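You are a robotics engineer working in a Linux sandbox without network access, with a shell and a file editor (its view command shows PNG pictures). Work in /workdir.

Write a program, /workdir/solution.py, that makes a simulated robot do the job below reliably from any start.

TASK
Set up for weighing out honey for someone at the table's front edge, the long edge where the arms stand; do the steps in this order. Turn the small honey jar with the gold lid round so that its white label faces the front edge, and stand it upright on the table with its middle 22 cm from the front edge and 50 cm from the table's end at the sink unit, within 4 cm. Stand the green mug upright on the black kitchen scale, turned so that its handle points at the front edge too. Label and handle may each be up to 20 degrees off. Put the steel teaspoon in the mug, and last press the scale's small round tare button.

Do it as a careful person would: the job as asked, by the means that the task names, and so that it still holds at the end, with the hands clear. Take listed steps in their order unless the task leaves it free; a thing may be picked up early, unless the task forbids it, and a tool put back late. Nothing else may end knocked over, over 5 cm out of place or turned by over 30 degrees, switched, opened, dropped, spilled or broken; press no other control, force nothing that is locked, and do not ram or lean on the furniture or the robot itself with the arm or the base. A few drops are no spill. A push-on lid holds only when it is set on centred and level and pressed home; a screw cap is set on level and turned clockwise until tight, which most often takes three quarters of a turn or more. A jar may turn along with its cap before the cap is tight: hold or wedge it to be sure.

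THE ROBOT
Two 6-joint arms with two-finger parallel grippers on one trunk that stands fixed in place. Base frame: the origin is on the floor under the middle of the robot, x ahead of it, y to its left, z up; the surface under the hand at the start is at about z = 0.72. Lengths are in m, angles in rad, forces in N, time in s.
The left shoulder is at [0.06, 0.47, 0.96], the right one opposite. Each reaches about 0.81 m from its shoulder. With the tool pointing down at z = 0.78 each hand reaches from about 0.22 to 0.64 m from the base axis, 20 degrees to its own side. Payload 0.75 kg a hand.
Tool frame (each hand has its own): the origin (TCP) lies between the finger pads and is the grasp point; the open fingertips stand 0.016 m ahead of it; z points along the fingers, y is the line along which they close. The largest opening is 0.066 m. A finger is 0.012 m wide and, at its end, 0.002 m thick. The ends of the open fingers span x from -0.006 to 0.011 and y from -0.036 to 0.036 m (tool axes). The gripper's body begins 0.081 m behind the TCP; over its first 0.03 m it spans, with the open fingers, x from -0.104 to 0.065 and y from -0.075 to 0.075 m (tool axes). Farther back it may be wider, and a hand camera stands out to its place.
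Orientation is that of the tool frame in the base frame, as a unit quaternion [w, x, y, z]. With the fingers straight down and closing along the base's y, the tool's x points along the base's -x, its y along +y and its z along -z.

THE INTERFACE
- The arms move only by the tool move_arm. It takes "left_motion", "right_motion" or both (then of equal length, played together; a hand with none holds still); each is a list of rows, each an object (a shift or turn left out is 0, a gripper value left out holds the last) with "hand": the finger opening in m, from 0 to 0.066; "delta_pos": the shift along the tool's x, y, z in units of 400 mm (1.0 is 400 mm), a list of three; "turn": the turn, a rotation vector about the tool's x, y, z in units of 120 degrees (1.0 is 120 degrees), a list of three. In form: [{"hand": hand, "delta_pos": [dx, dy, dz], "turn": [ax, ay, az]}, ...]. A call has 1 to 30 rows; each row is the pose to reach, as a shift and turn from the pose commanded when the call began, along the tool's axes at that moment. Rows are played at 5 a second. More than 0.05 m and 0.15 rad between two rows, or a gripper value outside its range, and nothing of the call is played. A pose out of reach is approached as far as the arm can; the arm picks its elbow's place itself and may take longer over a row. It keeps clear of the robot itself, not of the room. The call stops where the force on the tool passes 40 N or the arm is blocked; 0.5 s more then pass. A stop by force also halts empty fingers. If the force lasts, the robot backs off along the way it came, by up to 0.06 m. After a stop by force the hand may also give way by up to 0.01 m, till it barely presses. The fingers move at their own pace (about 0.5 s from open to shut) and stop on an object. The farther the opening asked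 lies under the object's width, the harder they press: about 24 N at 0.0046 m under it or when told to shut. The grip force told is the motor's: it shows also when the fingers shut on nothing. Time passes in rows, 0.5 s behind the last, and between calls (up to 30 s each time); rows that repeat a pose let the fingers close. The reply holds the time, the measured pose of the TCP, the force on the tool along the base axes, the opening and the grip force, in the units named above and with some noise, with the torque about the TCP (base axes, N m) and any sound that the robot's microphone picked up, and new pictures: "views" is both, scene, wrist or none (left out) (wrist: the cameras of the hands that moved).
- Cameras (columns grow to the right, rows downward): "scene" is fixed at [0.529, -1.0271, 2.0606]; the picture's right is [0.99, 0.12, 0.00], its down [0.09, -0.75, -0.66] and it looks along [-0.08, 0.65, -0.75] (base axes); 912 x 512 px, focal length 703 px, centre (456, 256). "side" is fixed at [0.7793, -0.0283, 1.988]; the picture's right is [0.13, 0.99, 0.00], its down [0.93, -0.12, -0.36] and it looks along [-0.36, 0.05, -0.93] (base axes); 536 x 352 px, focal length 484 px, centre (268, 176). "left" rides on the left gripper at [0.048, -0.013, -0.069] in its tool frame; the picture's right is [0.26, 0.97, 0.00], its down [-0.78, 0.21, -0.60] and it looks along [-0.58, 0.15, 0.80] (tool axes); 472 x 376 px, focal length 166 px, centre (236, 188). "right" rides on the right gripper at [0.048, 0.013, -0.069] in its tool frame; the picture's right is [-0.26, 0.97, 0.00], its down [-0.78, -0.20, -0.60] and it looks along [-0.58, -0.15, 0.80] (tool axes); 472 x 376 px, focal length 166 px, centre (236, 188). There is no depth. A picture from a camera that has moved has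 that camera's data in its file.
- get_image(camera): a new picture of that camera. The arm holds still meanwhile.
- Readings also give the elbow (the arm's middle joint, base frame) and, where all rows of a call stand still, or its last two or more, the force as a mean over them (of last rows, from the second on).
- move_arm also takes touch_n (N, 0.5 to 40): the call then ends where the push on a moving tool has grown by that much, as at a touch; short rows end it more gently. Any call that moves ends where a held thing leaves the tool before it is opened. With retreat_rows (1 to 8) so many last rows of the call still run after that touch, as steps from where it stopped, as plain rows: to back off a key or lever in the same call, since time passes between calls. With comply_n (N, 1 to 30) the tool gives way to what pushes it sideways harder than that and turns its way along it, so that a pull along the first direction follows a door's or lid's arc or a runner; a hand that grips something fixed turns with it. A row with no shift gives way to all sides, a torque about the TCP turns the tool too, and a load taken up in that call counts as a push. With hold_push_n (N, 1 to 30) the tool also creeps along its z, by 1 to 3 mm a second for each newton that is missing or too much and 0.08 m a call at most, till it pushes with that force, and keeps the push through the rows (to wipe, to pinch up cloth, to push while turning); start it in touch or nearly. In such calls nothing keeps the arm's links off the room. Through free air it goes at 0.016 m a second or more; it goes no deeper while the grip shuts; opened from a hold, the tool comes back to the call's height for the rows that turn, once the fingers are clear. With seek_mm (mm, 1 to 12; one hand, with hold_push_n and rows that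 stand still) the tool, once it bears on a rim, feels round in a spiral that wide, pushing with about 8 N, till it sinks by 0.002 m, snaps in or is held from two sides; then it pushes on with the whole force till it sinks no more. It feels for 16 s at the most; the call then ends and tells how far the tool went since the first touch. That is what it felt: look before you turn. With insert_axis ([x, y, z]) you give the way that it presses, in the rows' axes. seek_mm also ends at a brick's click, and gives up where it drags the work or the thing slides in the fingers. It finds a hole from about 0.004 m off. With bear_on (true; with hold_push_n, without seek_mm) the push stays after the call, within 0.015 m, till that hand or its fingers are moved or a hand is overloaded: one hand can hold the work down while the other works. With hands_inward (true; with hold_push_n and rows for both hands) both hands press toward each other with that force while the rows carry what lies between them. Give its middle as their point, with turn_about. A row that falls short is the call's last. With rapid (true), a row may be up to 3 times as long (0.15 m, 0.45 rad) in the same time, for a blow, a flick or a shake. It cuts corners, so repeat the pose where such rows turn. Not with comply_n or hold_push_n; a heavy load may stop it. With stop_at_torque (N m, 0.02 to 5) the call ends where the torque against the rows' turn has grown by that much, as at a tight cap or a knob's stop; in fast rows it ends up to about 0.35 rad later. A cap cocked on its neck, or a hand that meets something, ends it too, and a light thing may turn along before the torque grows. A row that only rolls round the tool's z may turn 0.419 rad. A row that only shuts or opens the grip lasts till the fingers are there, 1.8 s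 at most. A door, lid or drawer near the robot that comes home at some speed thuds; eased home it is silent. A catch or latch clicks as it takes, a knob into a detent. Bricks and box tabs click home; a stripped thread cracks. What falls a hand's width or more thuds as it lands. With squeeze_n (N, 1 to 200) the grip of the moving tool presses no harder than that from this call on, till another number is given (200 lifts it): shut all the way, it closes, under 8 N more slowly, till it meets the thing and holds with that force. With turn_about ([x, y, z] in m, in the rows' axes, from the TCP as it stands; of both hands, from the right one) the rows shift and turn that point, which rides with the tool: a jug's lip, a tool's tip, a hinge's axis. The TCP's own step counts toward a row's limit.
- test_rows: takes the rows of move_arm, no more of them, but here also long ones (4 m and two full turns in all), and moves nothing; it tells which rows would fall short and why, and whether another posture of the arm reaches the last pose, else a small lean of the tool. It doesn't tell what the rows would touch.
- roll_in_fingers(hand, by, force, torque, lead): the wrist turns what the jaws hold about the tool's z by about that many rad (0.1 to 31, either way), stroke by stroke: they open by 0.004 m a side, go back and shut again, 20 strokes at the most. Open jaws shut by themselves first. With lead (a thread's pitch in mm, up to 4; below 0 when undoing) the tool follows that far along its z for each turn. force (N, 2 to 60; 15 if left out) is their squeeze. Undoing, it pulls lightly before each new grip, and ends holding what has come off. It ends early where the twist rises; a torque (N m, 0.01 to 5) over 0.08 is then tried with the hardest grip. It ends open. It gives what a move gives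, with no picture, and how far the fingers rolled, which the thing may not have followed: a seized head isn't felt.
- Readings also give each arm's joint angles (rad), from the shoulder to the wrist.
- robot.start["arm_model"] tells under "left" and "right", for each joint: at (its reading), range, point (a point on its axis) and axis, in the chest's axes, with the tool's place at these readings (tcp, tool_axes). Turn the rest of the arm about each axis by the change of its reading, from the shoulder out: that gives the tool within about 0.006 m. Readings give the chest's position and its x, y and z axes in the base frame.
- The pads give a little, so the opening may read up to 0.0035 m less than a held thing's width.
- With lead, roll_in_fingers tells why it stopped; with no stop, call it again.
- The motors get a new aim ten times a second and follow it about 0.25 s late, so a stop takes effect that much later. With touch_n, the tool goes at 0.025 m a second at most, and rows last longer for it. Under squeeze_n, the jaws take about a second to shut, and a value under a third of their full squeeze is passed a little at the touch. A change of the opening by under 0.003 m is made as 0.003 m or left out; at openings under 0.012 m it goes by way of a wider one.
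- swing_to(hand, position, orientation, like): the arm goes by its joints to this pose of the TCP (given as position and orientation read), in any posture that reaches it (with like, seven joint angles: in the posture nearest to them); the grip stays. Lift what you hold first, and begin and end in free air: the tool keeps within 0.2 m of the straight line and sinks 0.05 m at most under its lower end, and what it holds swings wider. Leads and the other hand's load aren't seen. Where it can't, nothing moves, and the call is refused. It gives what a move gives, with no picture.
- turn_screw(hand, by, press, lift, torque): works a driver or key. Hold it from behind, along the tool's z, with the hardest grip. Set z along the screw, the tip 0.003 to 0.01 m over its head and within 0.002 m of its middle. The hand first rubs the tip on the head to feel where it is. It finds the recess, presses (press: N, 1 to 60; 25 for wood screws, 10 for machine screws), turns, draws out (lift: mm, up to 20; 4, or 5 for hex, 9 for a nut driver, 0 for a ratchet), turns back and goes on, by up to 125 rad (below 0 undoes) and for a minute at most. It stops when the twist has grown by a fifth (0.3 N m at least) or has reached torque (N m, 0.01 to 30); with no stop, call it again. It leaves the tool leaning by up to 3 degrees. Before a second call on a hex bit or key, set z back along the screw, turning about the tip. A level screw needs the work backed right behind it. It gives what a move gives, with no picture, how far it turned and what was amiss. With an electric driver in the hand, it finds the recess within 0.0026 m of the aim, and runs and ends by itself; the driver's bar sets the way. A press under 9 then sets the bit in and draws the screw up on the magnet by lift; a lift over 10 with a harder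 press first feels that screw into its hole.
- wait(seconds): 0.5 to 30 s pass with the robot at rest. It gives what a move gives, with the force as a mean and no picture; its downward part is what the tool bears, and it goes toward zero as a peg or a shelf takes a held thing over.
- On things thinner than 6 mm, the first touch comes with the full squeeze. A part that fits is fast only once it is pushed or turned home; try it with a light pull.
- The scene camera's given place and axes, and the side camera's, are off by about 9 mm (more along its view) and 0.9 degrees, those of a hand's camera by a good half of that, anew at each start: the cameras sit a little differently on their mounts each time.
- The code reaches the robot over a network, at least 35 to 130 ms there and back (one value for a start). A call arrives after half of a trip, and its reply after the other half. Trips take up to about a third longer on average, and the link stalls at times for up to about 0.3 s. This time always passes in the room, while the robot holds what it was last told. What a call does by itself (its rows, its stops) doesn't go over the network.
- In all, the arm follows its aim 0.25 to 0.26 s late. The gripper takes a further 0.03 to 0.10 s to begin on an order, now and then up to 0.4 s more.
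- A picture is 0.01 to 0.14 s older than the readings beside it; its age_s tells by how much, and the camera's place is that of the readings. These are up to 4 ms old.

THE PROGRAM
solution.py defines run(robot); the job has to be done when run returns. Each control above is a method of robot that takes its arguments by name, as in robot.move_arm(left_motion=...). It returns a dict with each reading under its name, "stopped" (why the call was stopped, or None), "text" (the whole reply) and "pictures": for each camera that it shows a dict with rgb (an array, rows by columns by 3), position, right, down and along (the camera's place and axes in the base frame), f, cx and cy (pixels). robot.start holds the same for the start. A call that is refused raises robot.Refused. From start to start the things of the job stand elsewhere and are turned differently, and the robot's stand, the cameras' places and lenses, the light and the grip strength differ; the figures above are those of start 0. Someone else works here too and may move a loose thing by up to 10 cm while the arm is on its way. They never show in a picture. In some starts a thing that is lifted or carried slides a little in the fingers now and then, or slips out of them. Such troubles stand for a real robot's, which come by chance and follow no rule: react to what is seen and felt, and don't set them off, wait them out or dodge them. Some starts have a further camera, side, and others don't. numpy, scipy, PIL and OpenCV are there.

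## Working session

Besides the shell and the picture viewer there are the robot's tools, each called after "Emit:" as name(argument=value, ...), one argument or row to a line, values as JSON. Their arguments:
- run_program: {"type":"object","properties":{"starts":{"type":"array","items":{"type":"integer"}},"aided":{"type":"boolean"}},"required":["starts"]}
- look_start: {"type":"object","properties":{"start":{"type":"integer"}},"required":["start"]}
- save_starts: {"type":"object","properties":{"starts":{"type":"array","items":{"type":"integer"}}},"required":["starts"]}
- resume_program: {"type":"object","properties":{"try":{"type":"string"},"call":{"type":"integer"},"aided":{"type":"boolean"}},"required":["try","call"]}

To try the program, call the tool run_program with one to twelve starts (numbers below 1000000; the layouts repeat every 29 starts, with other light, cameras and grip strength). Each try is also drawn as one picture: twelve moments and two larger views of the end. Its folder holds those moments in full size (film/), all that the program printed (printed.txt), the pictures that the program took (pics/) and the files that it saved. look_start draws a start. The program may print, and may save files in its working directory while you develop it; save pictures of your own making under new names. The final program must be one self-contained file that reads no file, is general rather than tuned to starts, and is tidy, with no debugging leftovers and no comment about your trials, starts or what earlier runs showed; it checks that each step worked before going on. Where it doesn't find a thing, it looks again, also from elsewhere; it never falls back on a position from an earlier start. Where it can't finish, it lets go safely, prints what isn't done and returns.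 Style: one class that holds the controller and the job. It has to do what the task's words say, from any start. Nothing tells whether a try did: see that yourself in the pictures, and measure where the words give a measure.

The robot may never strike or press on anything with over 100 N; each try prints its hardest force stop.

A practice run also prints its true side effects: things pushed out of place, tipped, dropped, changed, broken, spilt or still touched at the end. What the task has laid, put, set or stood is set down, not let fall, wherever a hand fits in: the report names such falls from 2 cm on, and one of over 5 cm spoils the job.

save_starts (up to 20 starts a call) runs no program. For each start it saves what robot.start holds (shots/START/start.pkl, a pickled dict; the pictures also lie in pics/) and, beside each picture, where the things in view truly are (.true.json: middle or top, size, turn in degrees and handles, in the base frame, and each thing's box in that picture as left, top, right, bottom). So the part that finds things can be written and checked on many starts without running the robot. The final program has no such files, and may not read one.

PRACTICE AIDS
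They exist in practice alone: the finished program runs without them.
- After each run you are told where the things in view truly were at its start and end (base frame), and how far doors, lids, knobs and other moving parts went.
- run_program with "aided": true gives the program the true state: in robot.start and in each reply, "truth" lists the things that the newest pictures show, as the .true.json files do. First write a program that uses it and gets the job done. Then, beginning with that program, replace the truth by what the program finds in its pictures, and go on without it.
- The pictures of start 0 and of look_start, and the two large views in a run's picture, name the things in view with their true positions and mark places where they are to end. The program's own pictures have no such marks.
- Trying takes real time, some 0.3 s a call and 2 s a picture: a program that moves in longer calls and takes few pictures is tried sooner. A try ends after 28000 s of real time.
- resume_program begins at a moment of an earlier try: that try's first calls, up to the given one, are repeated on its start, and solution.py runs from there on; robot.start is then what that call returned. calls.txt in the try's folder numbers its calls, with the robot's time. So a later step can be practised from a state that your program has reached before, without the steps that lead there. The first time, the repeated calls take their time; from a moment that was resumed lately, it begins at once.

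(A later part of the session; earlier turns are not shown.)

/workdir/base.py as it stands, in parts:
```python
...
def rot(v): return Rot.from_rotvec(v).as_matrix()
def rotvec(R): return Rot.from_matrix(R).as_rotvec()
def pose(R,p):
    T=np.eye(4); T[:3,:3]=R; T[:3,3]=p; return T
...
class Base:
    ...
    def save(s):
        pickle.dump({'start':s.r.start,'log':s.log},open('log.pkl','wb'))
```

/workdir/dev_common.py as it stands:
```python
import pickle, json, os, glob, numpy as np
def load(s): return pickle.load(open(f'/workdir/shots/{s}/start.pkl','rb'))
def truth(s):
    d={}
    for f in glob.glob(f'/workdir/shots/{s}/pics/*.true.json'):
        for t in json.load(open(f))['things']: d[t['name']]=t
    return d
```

View /workdir/v/a.png

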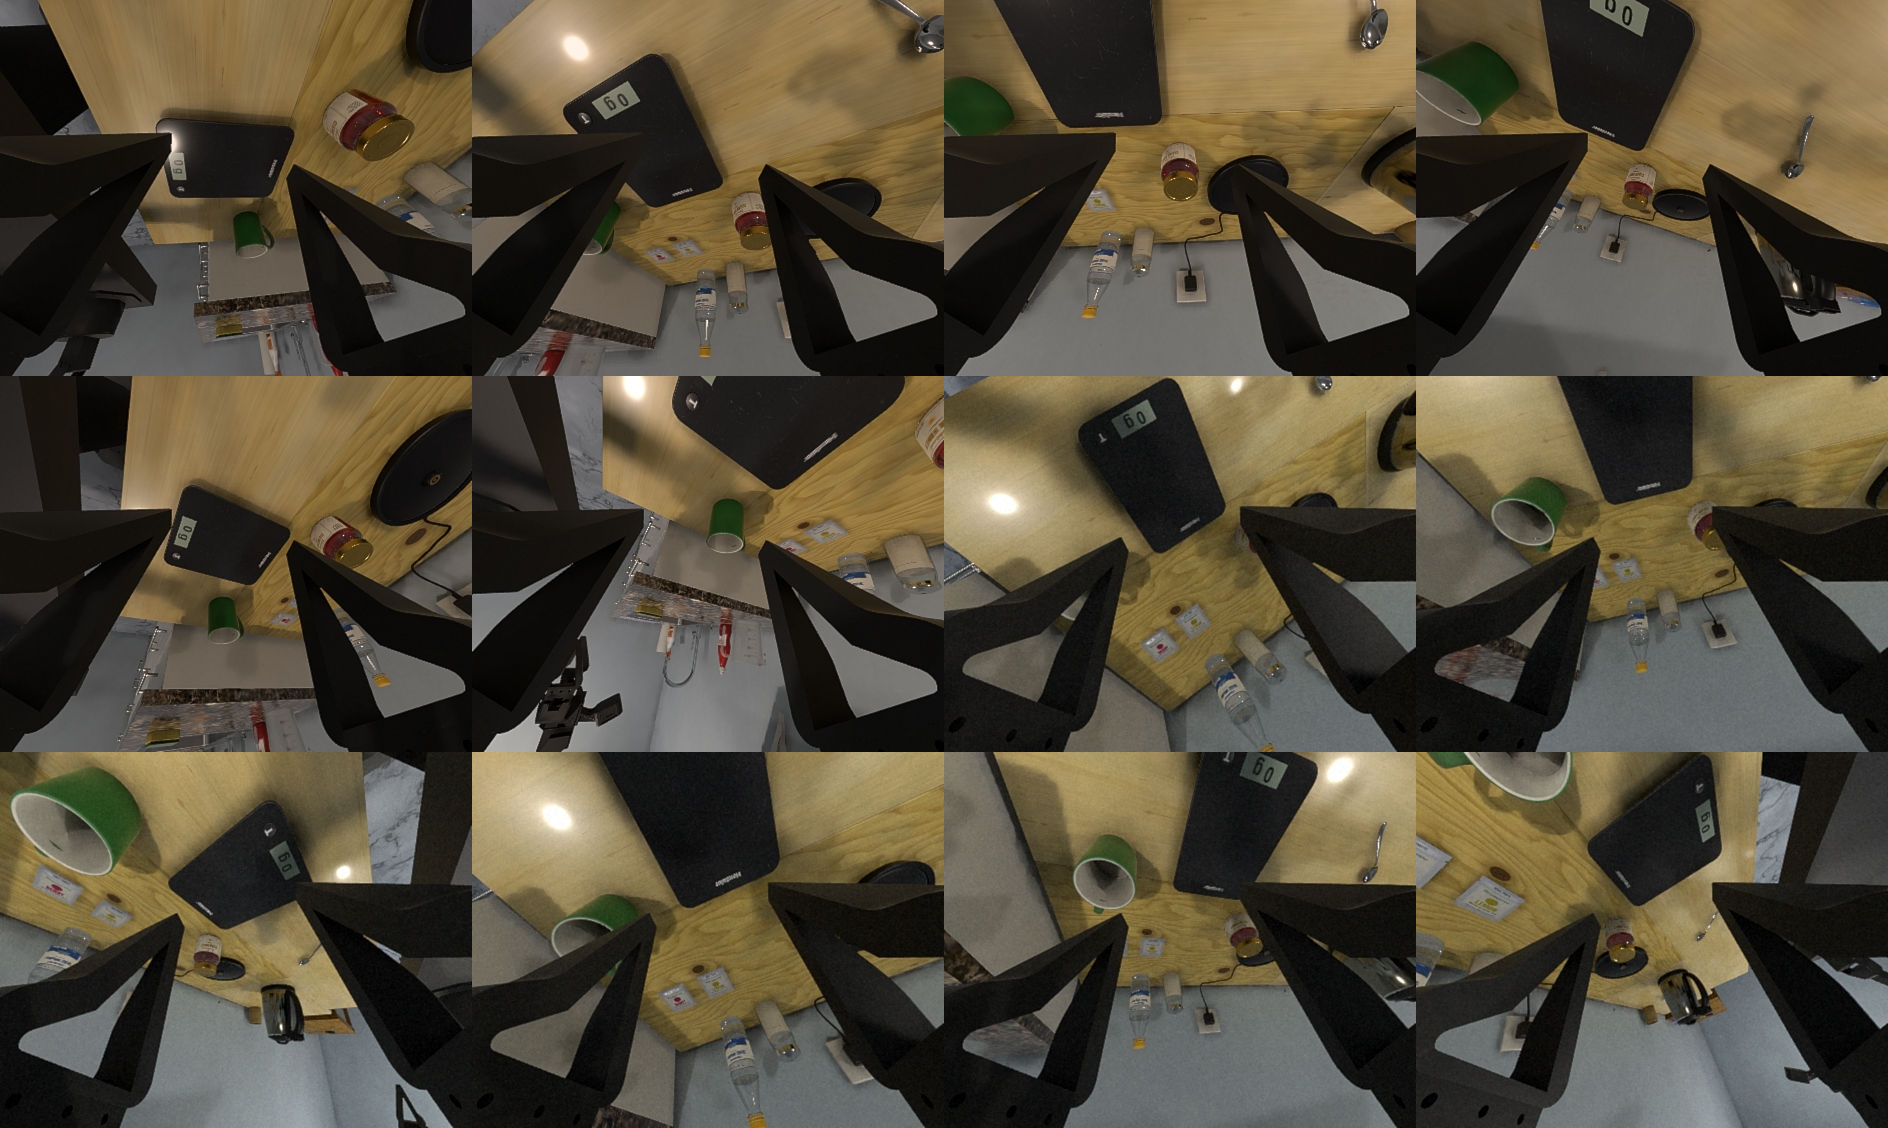

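```bash
cd /workdir; cat >> dev_common.py <<'E'
import cv2
from PIL import Image
from scipy.spatial.transform import Rotation as Rot
def camT(p):
    T=np.eye(4); T[:3,:3]=Rot.from_matrix(np.array([p['right'],p['down'],p['along']]).T).as_matrix(); T[:3,3]=p['position']; return T
def proj(p,X,T=None):
    T=camT(p) if T is None else T
    c=(np.atleast_2d(X)-T[:3,3])@T[:3,:3]
    return np.c_[p['cx']+p['f']*c[:,0]/c[:,2],p['cy']+p['f']*c[:,1]/c[:,2]],c[:,2]
def circle(c,r,n=48):
    a=np.linspace(0,2*np.pi,n,endpoint=False); return np.c_[c[0]+r*np.cos(a),c[1]+r*np.sin(a),np.full(n,c[2])]
def rrect(c,a,b,r,n=160):
    P=[]
    for k,(sx,sy) in enumerate([(1,1),(-1,1),(-1,-1),(1,-1)]):
        for t in np.linspace(0,np.pi/2,12): P.append([sx*(a/2-r)+r*np.cos(t+k*np.pi/2),sy*(b/2-r)+r*np.sin(t+k*np.pi/2)])
    P=np.array(P+P[:1]); s=np.r_[0,np.cumsum(np.linalg.norm(np.diff(P,axis=0),axis=1))]; u=np.linspace(0,s[-1],n,endpoint=False)
    return np.c_[c[0]+np.interp(u,s,P[:,0]),c[1]+np.interp(u,s,P[:,1]),np.full(n,c[2])]
def mugc(t):
    m=t['mug']; a=np.radians(m['yaw']); return np.array(m['centre'])-0.019*np.array([np.cos(a),np.sin(a),0])
def draw(img,p,X,T=None,k=1,col=(255,0,255)):
    uv,z=proj(p,X,T)
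    for (u,v),zz in zip(uv,z):
        if zz>0.01 and abs(u)<3000 and abs(v)<3000: cv2.circle(img,(int(round(u*k-.5)),int(round(v*k-.5))),1,col,-1)
def grid(ims,cols,path):
    h=max(i.shape[0] for i in ims); w=max(i.shape[1] for i in ims); rows=-(-len(ims)//cols)
    G=np.zeros((h*rows,w*cols,3),np.uint8)
    for i,m in enumerate(ims):
        if m.ndim==2: m=np.dstack([m]*3)
        G[(i//cols)*h:(i//cols)*h+m.shape[0],(i%cols)*w:(i%cols)*w+m.shape[1]]=m
    Image.fromarray(G).save(path)
E
python3 -c "
from dev_common import *
L=pickle.load(open('runs/003_start0/log.pkl','rb'))['log']; t=truth(0)
ims=[]
for d in [L[i] for i in (0,2,12,16)]:
    p=d['pictures'][d['tag']]; im=cv2.resize(p['rgb'],None,fx=2,fy=2,interpolation=cv2.INTER_CUBIC)
    X=np.vstack([rrect([.4,-.05,.738],.22,.17,.02),circle([.585,.06,.819],.03),circle([*mugc(t)[:2],.815],.039),rrect([.578,.36,.72],.735,1.45,.001,400)])
    draw(im,p,X,k=2); ims.append(im)
grid(ims,2,'v/a.png')
"
```

```text
(no output)
```

View /workdir/v/a.png

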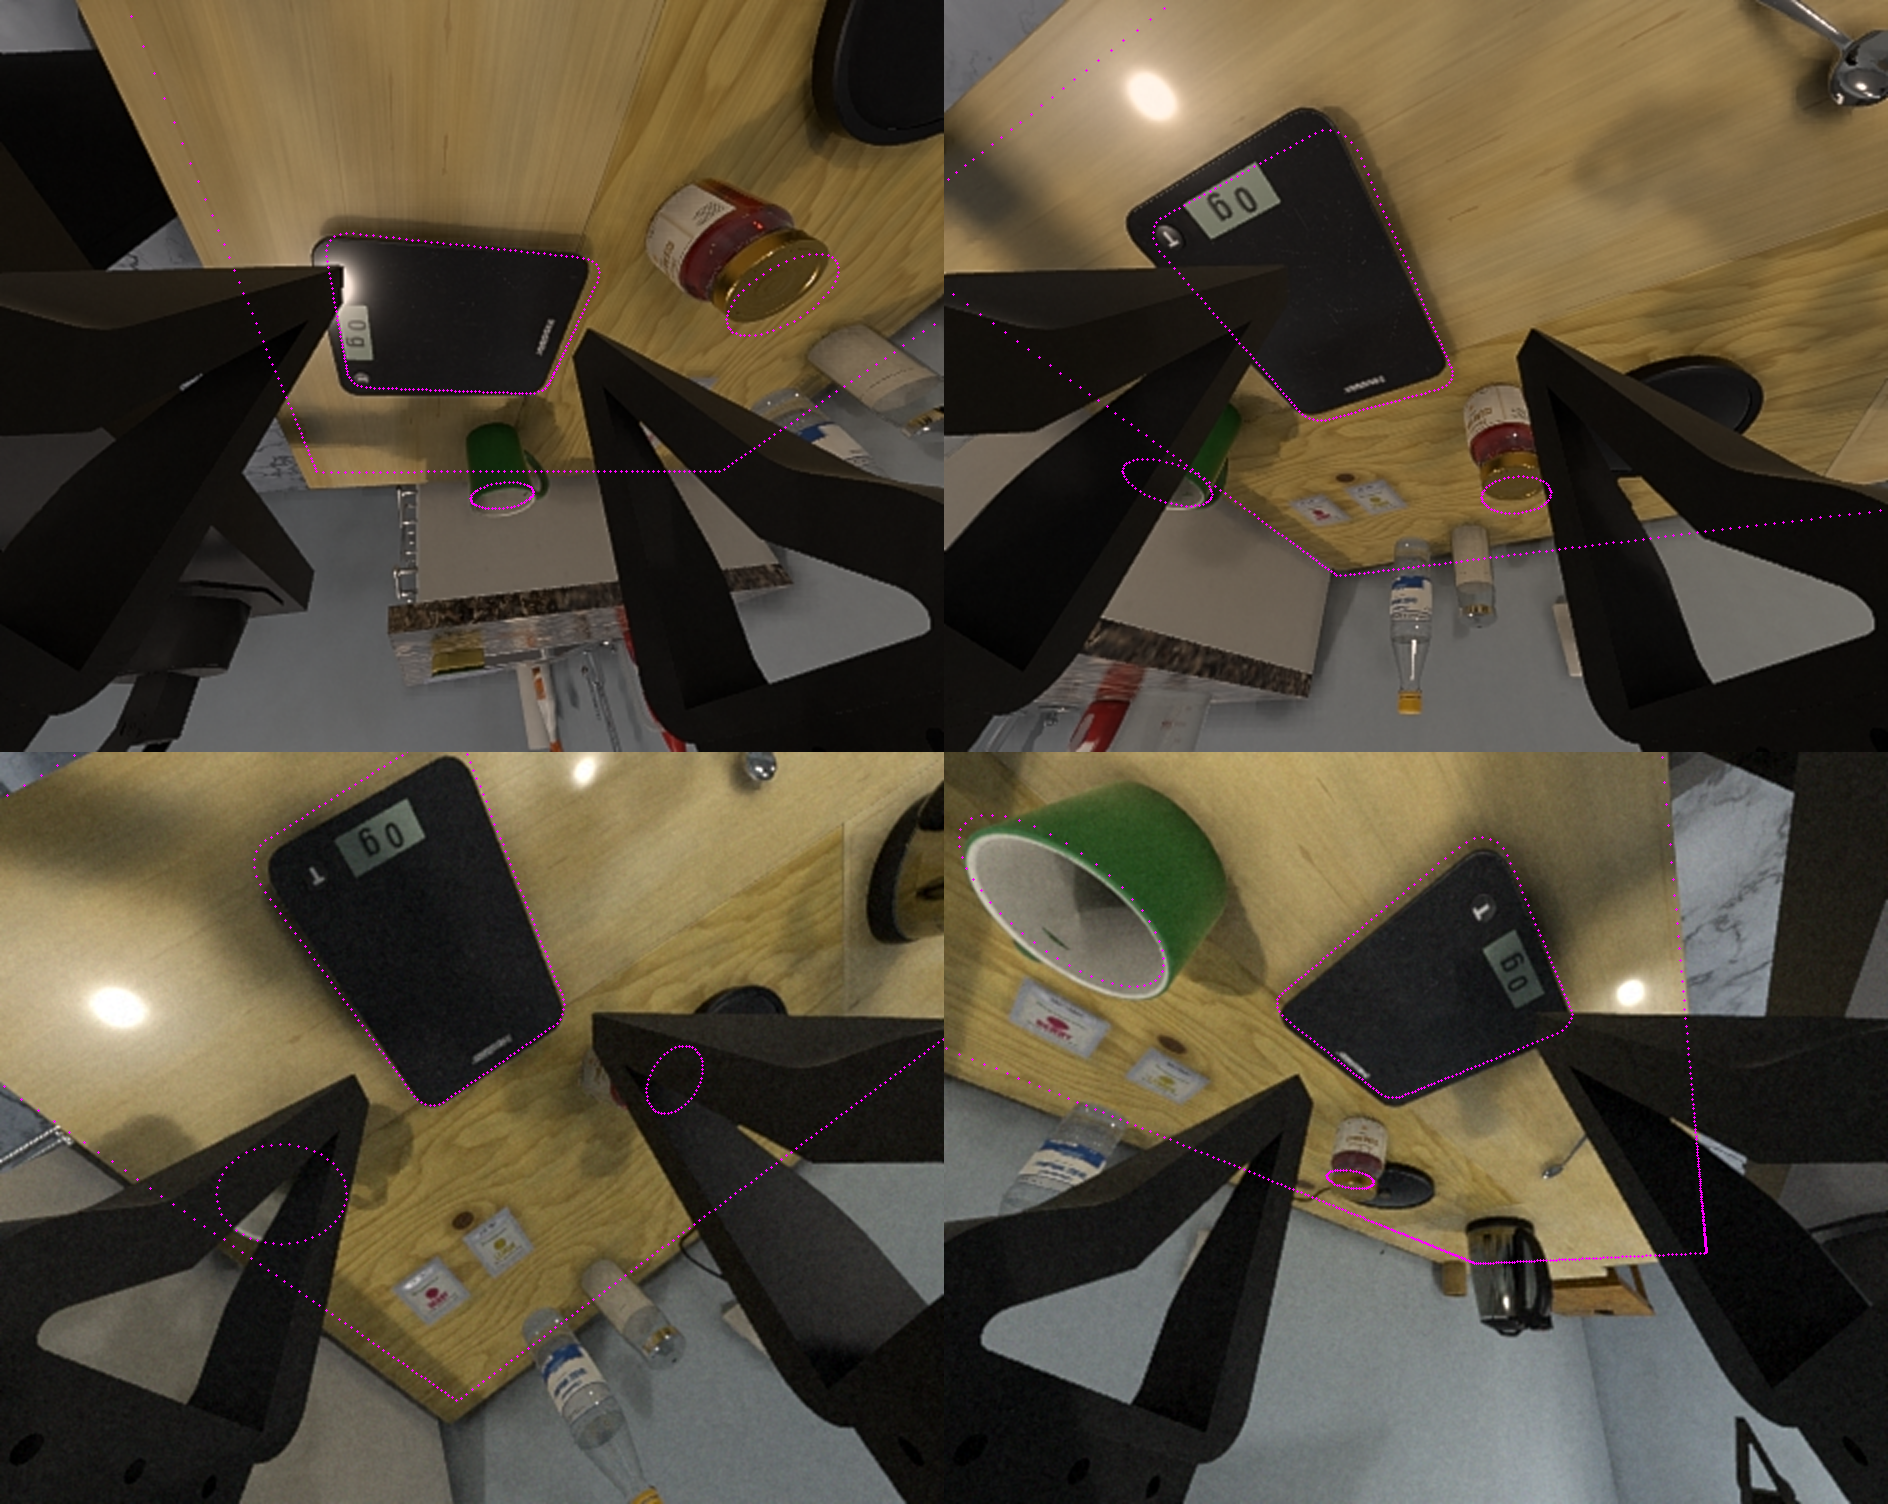

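```bash
cd /workdir; cat > dev_pose.py <<'E'
from dev_common import *
from scipy.ndimage import map_coordinates
from scipy.optimize import least_squares
from base import rot,rotvec,pose,Arm
def finger_mask(ims):
    g=np.max([cv2.GaussianBlur(i.astype(np.float32).max(2),(0,0),1)/np.percentile(i,90) for i in ims],0)
    return cv2.dilate((g<0.55).astype(np.uint8),np.ones((7,7),np.uint8))
def wood(rgb):
    f=cv2.GaussianBlur(rgb.astype(np.float32),(0,0),.7)
    return (np.minimum(f[...,0],f[...,1])-f[...,2])
def seg(a,b,n):
    P=np.linspace(a,b,n); return P,np.tile((np.array(b)-a)/np.linalg.norm(np.array(b)-a),(n,1))
def model(t,C):
    s=t['kitchen scale']['centre']; tb=t['pale worktable top']['top']
    top=rrect([s[0],s[1],.737],.22,.17,.02,120); tg=np.roll(top,-1,0)-np.roll(top,1,0); tg/=np.linalg.norm(tg,axis=1)[:,None]
    out=np.c_[tg[:,1],-tg[:,0],np.zeros(len(tg))]
    near=((C-top)*out).sum(1)>0
    top[near,2]=ZB
    X=[top];Tn=[tg];O=[out];W=[np.where(near,.4,1)]
    x0=tb[0]-.3675;y0=tb[1]-.725
    for a,b,o,n in (([x0,y0,.72],[x0,y0+1.2,.72],[1,0,0],100),([x0,y0,.72],[x0+.73,y0,.72],[0,1,0],50),([x0+.735,y0,.72],[x0+.735,y0+1.0,.72],[-1,0,0],50)):
        P,T=seg(a,b,n); X.append(P);Tn.append(T);O.append(np.tile(o,(n,1)));W.append(np.ones(n))
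    return np.vstack(X),np.vstack(Tn),np.vstack(O).astype(float),np.concatenate(W)
ZB=.728
def normals(p,T,X,Tn,O):
    uv,z=proj(p,X,T); d=proj(p,X+1e-4*Tn,T)[0]-uv; n=np.c_[d[:,1],-d[:,0]]; n/=np.linalg.norm(n,axis=1)[:,None]+1e-12
    n*=np.sign(((proj(p,X+1e-4*O,T)[0]-uv)*n).sum(1))[:,None]
    return uv,n,z
def samp(m,uv): return map_coordinates(m,[uv[...,1]-.5,uv[...,0]-.5],order=1,mode='nearest')
def fit(p,t,mask,T=None):
    w=wood(p['rgb']); H,W=w.shape
    T=camT(p) if T is None else T
    X,Tn,O,Wt=model(t,T[:3,3])
    def valid(uv,z): return (z>.02)&(uv[:,0]>4)&(uv[:,0]<W-4)&(uv[:,1]>4)&(uv[:,1]<H-4)&(samp(mask.astype(np.float32),uv)<.1)
    wb=cv2.GaussianBlur(w,(0,0),1.5)
    best=(-1e9,)
    for a in np.mgrid[-6:6.1:1,-6:6.1:1,-6:6.1:2].reshape(3,-1).T:
        T1=T@pose(rot(np.radians(a)),[0,0,0]); uv,n,z=normals(p,T1,X,Tn,O); ok=valid(uv,z)
        sc=np.clip(samp(wb,uv[ok]+3*n[ok])-samp(wb,uv[ok]-3*n[ok]),-10,35).sum()
        if sc>best[0]: best=(sc,T1)
    T=best[1]; T00=camT(p)
    for rng_,sig in ((10,4),(8,3),(6,2),(4,1),(3,.6),(3,.5)):
        uv,n,z=normals(p,T,X,Tn,O); ok=valid(uv,z); s=np.arange(-rng_-1,rng_+1.01,.25)
        pr=samp(w,uv[:,None]+s[None,:,None]*n[:,None]); g=pr[:,8:]-pr[:,:-8]; k=g.argmax(1); st=g.max(1)
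        e=uv+s[4:-4][k][:,None]*n; ok&=(st>12)&valid(e,z)
        def res(x):
            T1=T@pose(rot(x[:3]),x[3:]); return np.r_[((proj(p,X[ok],T1)[0]-e[ok])*n[ok]).sum(1)*Wt[ok],(T1[:3,3]-T00[:3,3])/.02]
        r=least_squares(res,np.zeros(6),loss='cauchy',f_scale=sig,x_scale=.01); T=T@pose(rot(r.x[:3]),r.x[3:])
    cov=np.linalg.inv(r.jac.T@r.jac)
    return T,(np.abs(r.fun)<1).sum(),np.median(np.abs(r.fun)),np.sqrt(np.diag(cov)),(X[ok],e[ok],n[ok],Wt[ok],r.fun[:ok.sum()])
if __name__=='__main__':
    import sys
    D=pickle.load(open(sys.argv[1]+'/log.pkl','rb')); L=D['log']; t={x['name']:x for x in D['start']['truth']}
    out=[];ims=[]
    for h in('left','right'):
        LL=[d for d in L if d['tag']==h]; mask=finger_mask([d['pictures'][h]['rgb'] for d in LL])
        for d in LL:
            p=d['pictures'][h]; T,n,med,sd,obs=fit(p,t,mask); T0=camT(p)
            o=d[h+'_orientation']; Tt=pose(Rot.from_quat([*o[1:],o[0]]).as_matrix(),d[h+'_position']); Tr=T@np.linalg.inv(T0)@Tt
            print(h,n,'%.2f'%med,'rot(base)',np.round(np.degrees(rotvec(T[:3,:3]@T0[:3,:3].T)),1),'rot(tool)',np.round(np.degrees(rotvec(Tt[:3,:3].T@Tr[:3,:3])),1),'tcp',np.round(1000*(Tr[:3,3]-Tt[:3,3])),'sd',np.round(np.degrees(sd[:3]).max(),2),np.round(1000*sd[3:].max(),1))
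            out.append(dict(h=h,d=d,T=T,obs=obs,n=n))
            im=p['rgb'].copy(); draw(im,p,model(t,T[:3,3])[0],T); ims.append(im)
    pickle.dump(out,open(sys.argv[1]+'/fit.pkl','wb')); grid(ims[::2][:12],4,'v/a.png')
E
python3 dev_pose.py runs/003_start0
```

```text
left 100 0.23 rot(base) [ 1.9 -2.3 -1.3] rot(tool) [-1.8  2.   1.9] tcp [  6. -12.  -6.] sd 0.21 1.7
left 89 0.04 rot(base) [ 1.5 -1.7 -0.8] rot(tool) [-0.8 -1.5  1.7] tcp [ 6.  1. -1.] sd 0.28 1.3
left 111 0.23 rot(base) [ 1.5 -1.8 -1. ] rot(tool) [-2.2 -0.5  1.2] tcp [ 9.  1. -1.] sd 0.25 1.7
left 123 0.23 rot(base) [ 0.8 -2.2 -0.3] rot(tool) [-1.3 -1.9  0.5] tcp [10. -0.  2.] sd 0.3 1.8
left 89 0.22 rot(base) [ 1.4 -1.9 -0.3] rot(tool) [-1.8 -1.5  0.4] tcp [ 9.  3. -1.] sd 0.57 2.5
left 134 0.24 rot(base) [ 1.2 -2.3 -0.2] rot(tool) [-2.4  0.5  0.7] tcp [ 7. -6.  2.] sd 0.23 1.1
left 117 0.23 rot(base) [ 0.4 -2.2 -1.4] rot(tool) [ 0.5 -2.1  1.6] tcp [6. 2. 2.] sd 0.35 2.1
left 126 0.22 rot(base) [ 1.4 -2.  -0.1] rot(tool) [-2.3 -0.5  0.8] tcp [ 9. -4.  2.] sd 0.24 1.5
left 106 0.20 rot(base) [ 1.6 -2.6 -0.9] rot(tool) [-2.8  0.9  1. ] tcp [ 10. -10.  -7.] sd 0.33 2.0
left 107 0.24 rot(base) [ 1.4 -2.6 -0.7] rot(tool) [-2.   0.8  2.1] tcp [  5. -12.  -4.] sd 0.23 1.5
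left 96 0.24 rot(base) [ 2.1 -3.2  0. ] rot(tool) [-3.3  1.   1.8] tcp [ -1. -11.  -4.] sd 0.34 2.3
left 123 0.25 rot(base) [-0.1 -6.3 -0.1] rot(tool) [-6.3  0.8  0.4] tcp [-12.   0. -14.] sd 0.42 2.9
right 109 0.25 rot(base) [2.8 2.  1.9] rot(tool) [-2.   3.2 -1.2] tcp [  6. -13.   2.] sd 0.26 1.7
right 74 0.25 rot(base) [-0.3  2.6 -0.1] rot(tool) [-0.1  2.6  0.3] tcp [11. -7. -4.] sd 0.49 4.8
right 98 0.21 rot(base) [-0.1  3.3  1.3] rot(tool) [-0.3  3.5 -0.9] tcp [  9. -11.   2.] sd 0.51 2.9
right 113 0.21 rot(base) [1.  3.  0.9] rot(tool) [-0.2  3.2 -0.4] tcp [  7. -15.   2.] sd 0.22 1.2
right 104 0.37 rot(base) [-0.6  2.7  0.3] rot(tool) [-2.3  1.5  0.2] tcp [13. -5. -4.] sd 0.56 2.7
right 112 0.26 rot(base) [0.6 3.4 0.9] rot(tool) [-2.2  2.9 -0.3] tcp [ 12. -11.  -1.] sd 0.45 3.0
right 100 0.25 rot(base) [0.8 3.2 1.6] rot(tool) [-0.3  3.5 -1.1] tcp [ 9. -9.  2.] sd 0.19 0.9
right 108 0.25 rot(base) [-0.2  3.2  0.8] rot(tool) [-1.7  2.8  0. ] tcp [12. -8.  2.] sd 0.26 1.0
right 117 0.24 rot(base) [1.  3.6 1.3] rot(tool) [-2.8  2.8 -0.5] tcp [ 12. -10.   0.] sd 0.33 2.7
right 123 0.28 rot(base) [-0.9  3.1 -0.3] rot(tool) [-0.1  3.1  0.7] tcp [10. -4.  3.] sd 0.31 2.0
right 111 0.34 rot(base) [0.6 2.3 1.2] rot(tool) [-2.7  0.1 -0.4] tcp [3. 7. 9.] sd 0.46 2.9
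right 123 0.23 rot(base) [0.5 3.7 0.9] rot(tool) [-2.9  2.4 -0.7] tcp [10. -7.  2.] sd 0.27 1.3
```

View /workdir/v/a.png

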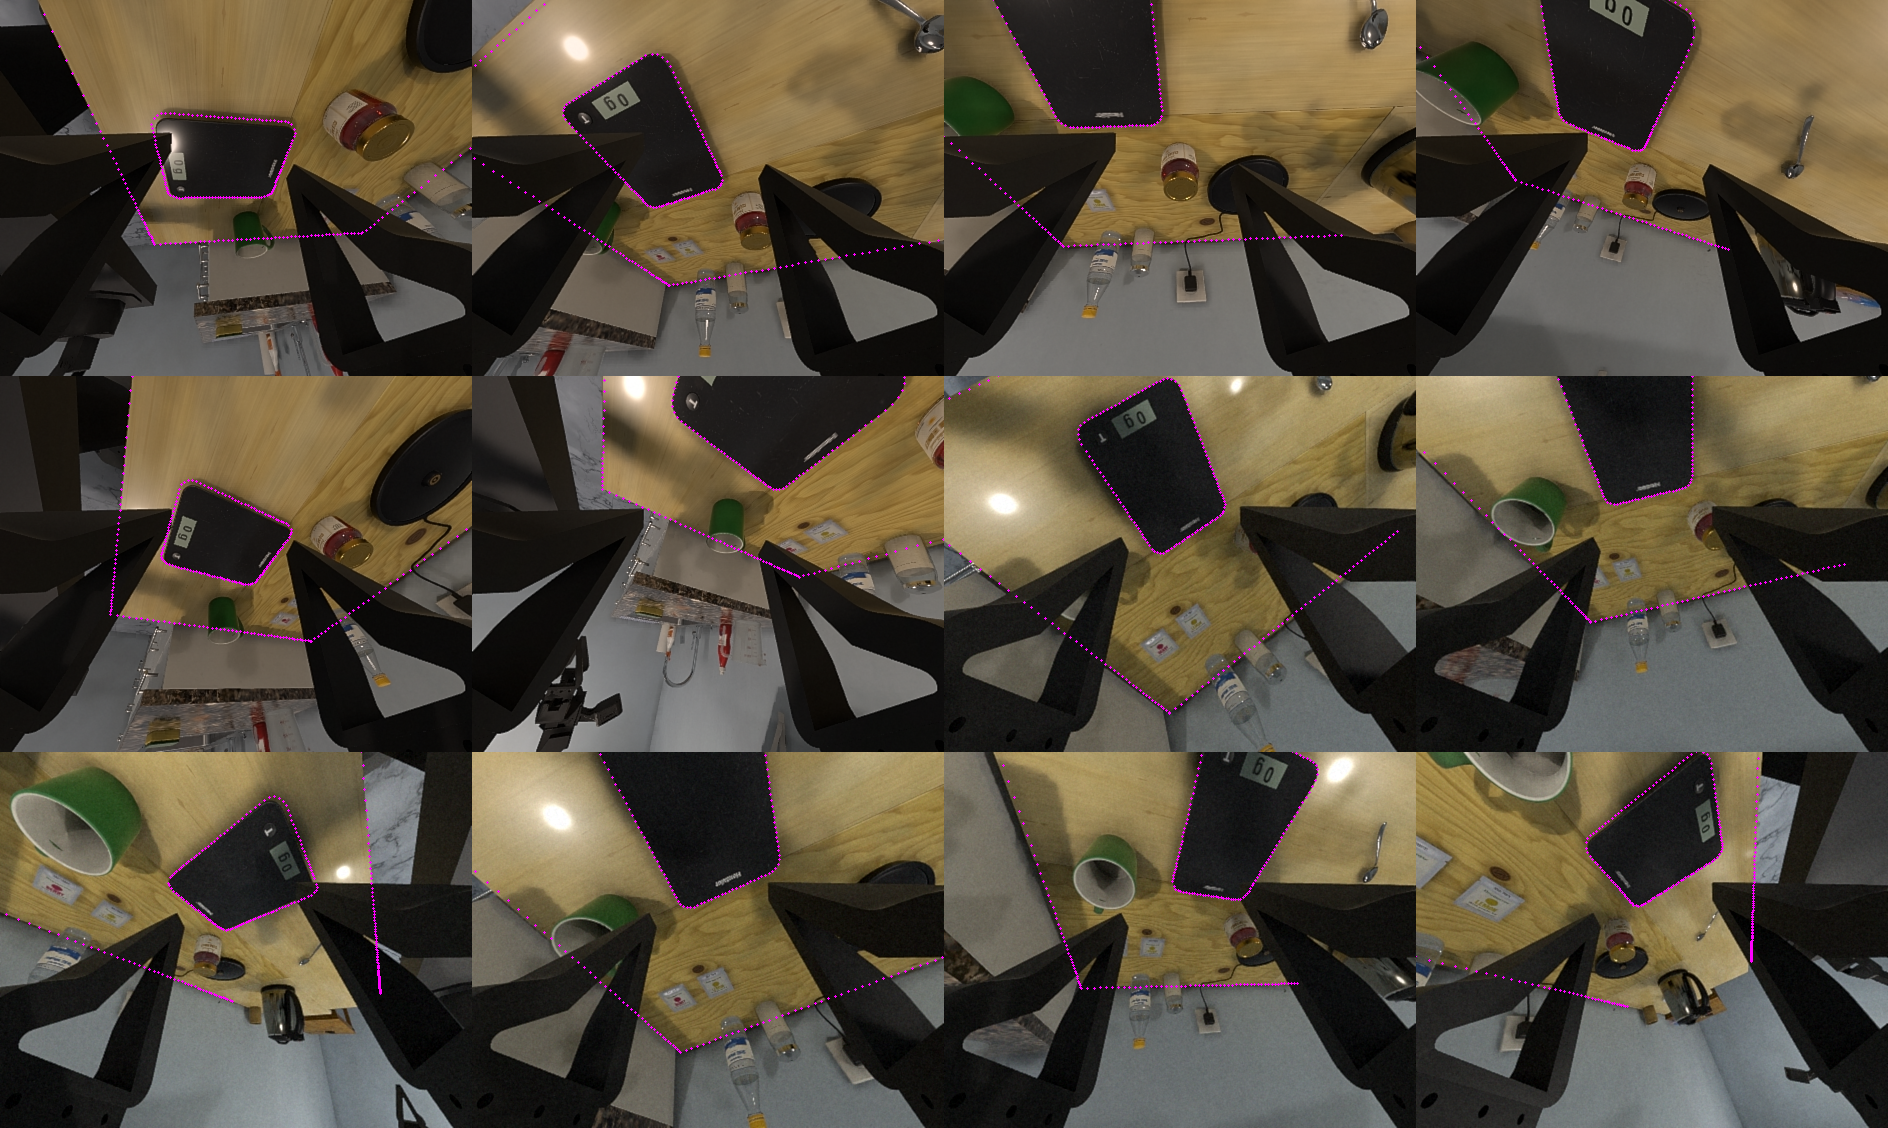

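```bash
cd /workdir; cat >> dev_common.py <<'E'
def rectify(p,T,x0,y0,nx,ny,res,z=.72,img=None):
    K=np.array([[p['f'],0,p['cx']-.5],[0,p['f'],p['cy']-.5],[0,0,1]])
    H=K@T[:3,:3].T@np.array([[0,res,x0-T[0,3]],[res,0,y0-T[1,3]],[0,0,z-T[2,3]]])
    img=p['rgb'] if img is None else img
    o=cv2.warpPerspective(img,H,(ny,nx),flags=cv2.INTER_CUBIC|cv2.WARP_INVERSE_MAP)
    j,i=np.meshgrid(np.arange(ny),np.arange(nx)); o[(H[2,0]*j+H[2,1]*i+H[2,2])<=0]=0
    return o
E
python3 -c "
from dev_common import *
F=pickle.load(open('runs/003_start0/fit.pkl','rb'))
ims=[]
for i in (0,2,8,12,16,20):
    f=F[i]; p=f['d']['pictures'][f['h']]
    r=rectify(p,f['T'],.15,-.42,500,620,.0015)
    g=np.log(r.astype(np.float32).sum(2)+10); hp=cv2.GaussianBlur(g,(0,0),1)-cv2.GaussianBlur(g,(0,0),5)
    ims.append(np.clip(128+hp*2500,0,255).astype(np.uint8))
grid(ims,3,'v/a.png')
"
```

```text
(no output)
```

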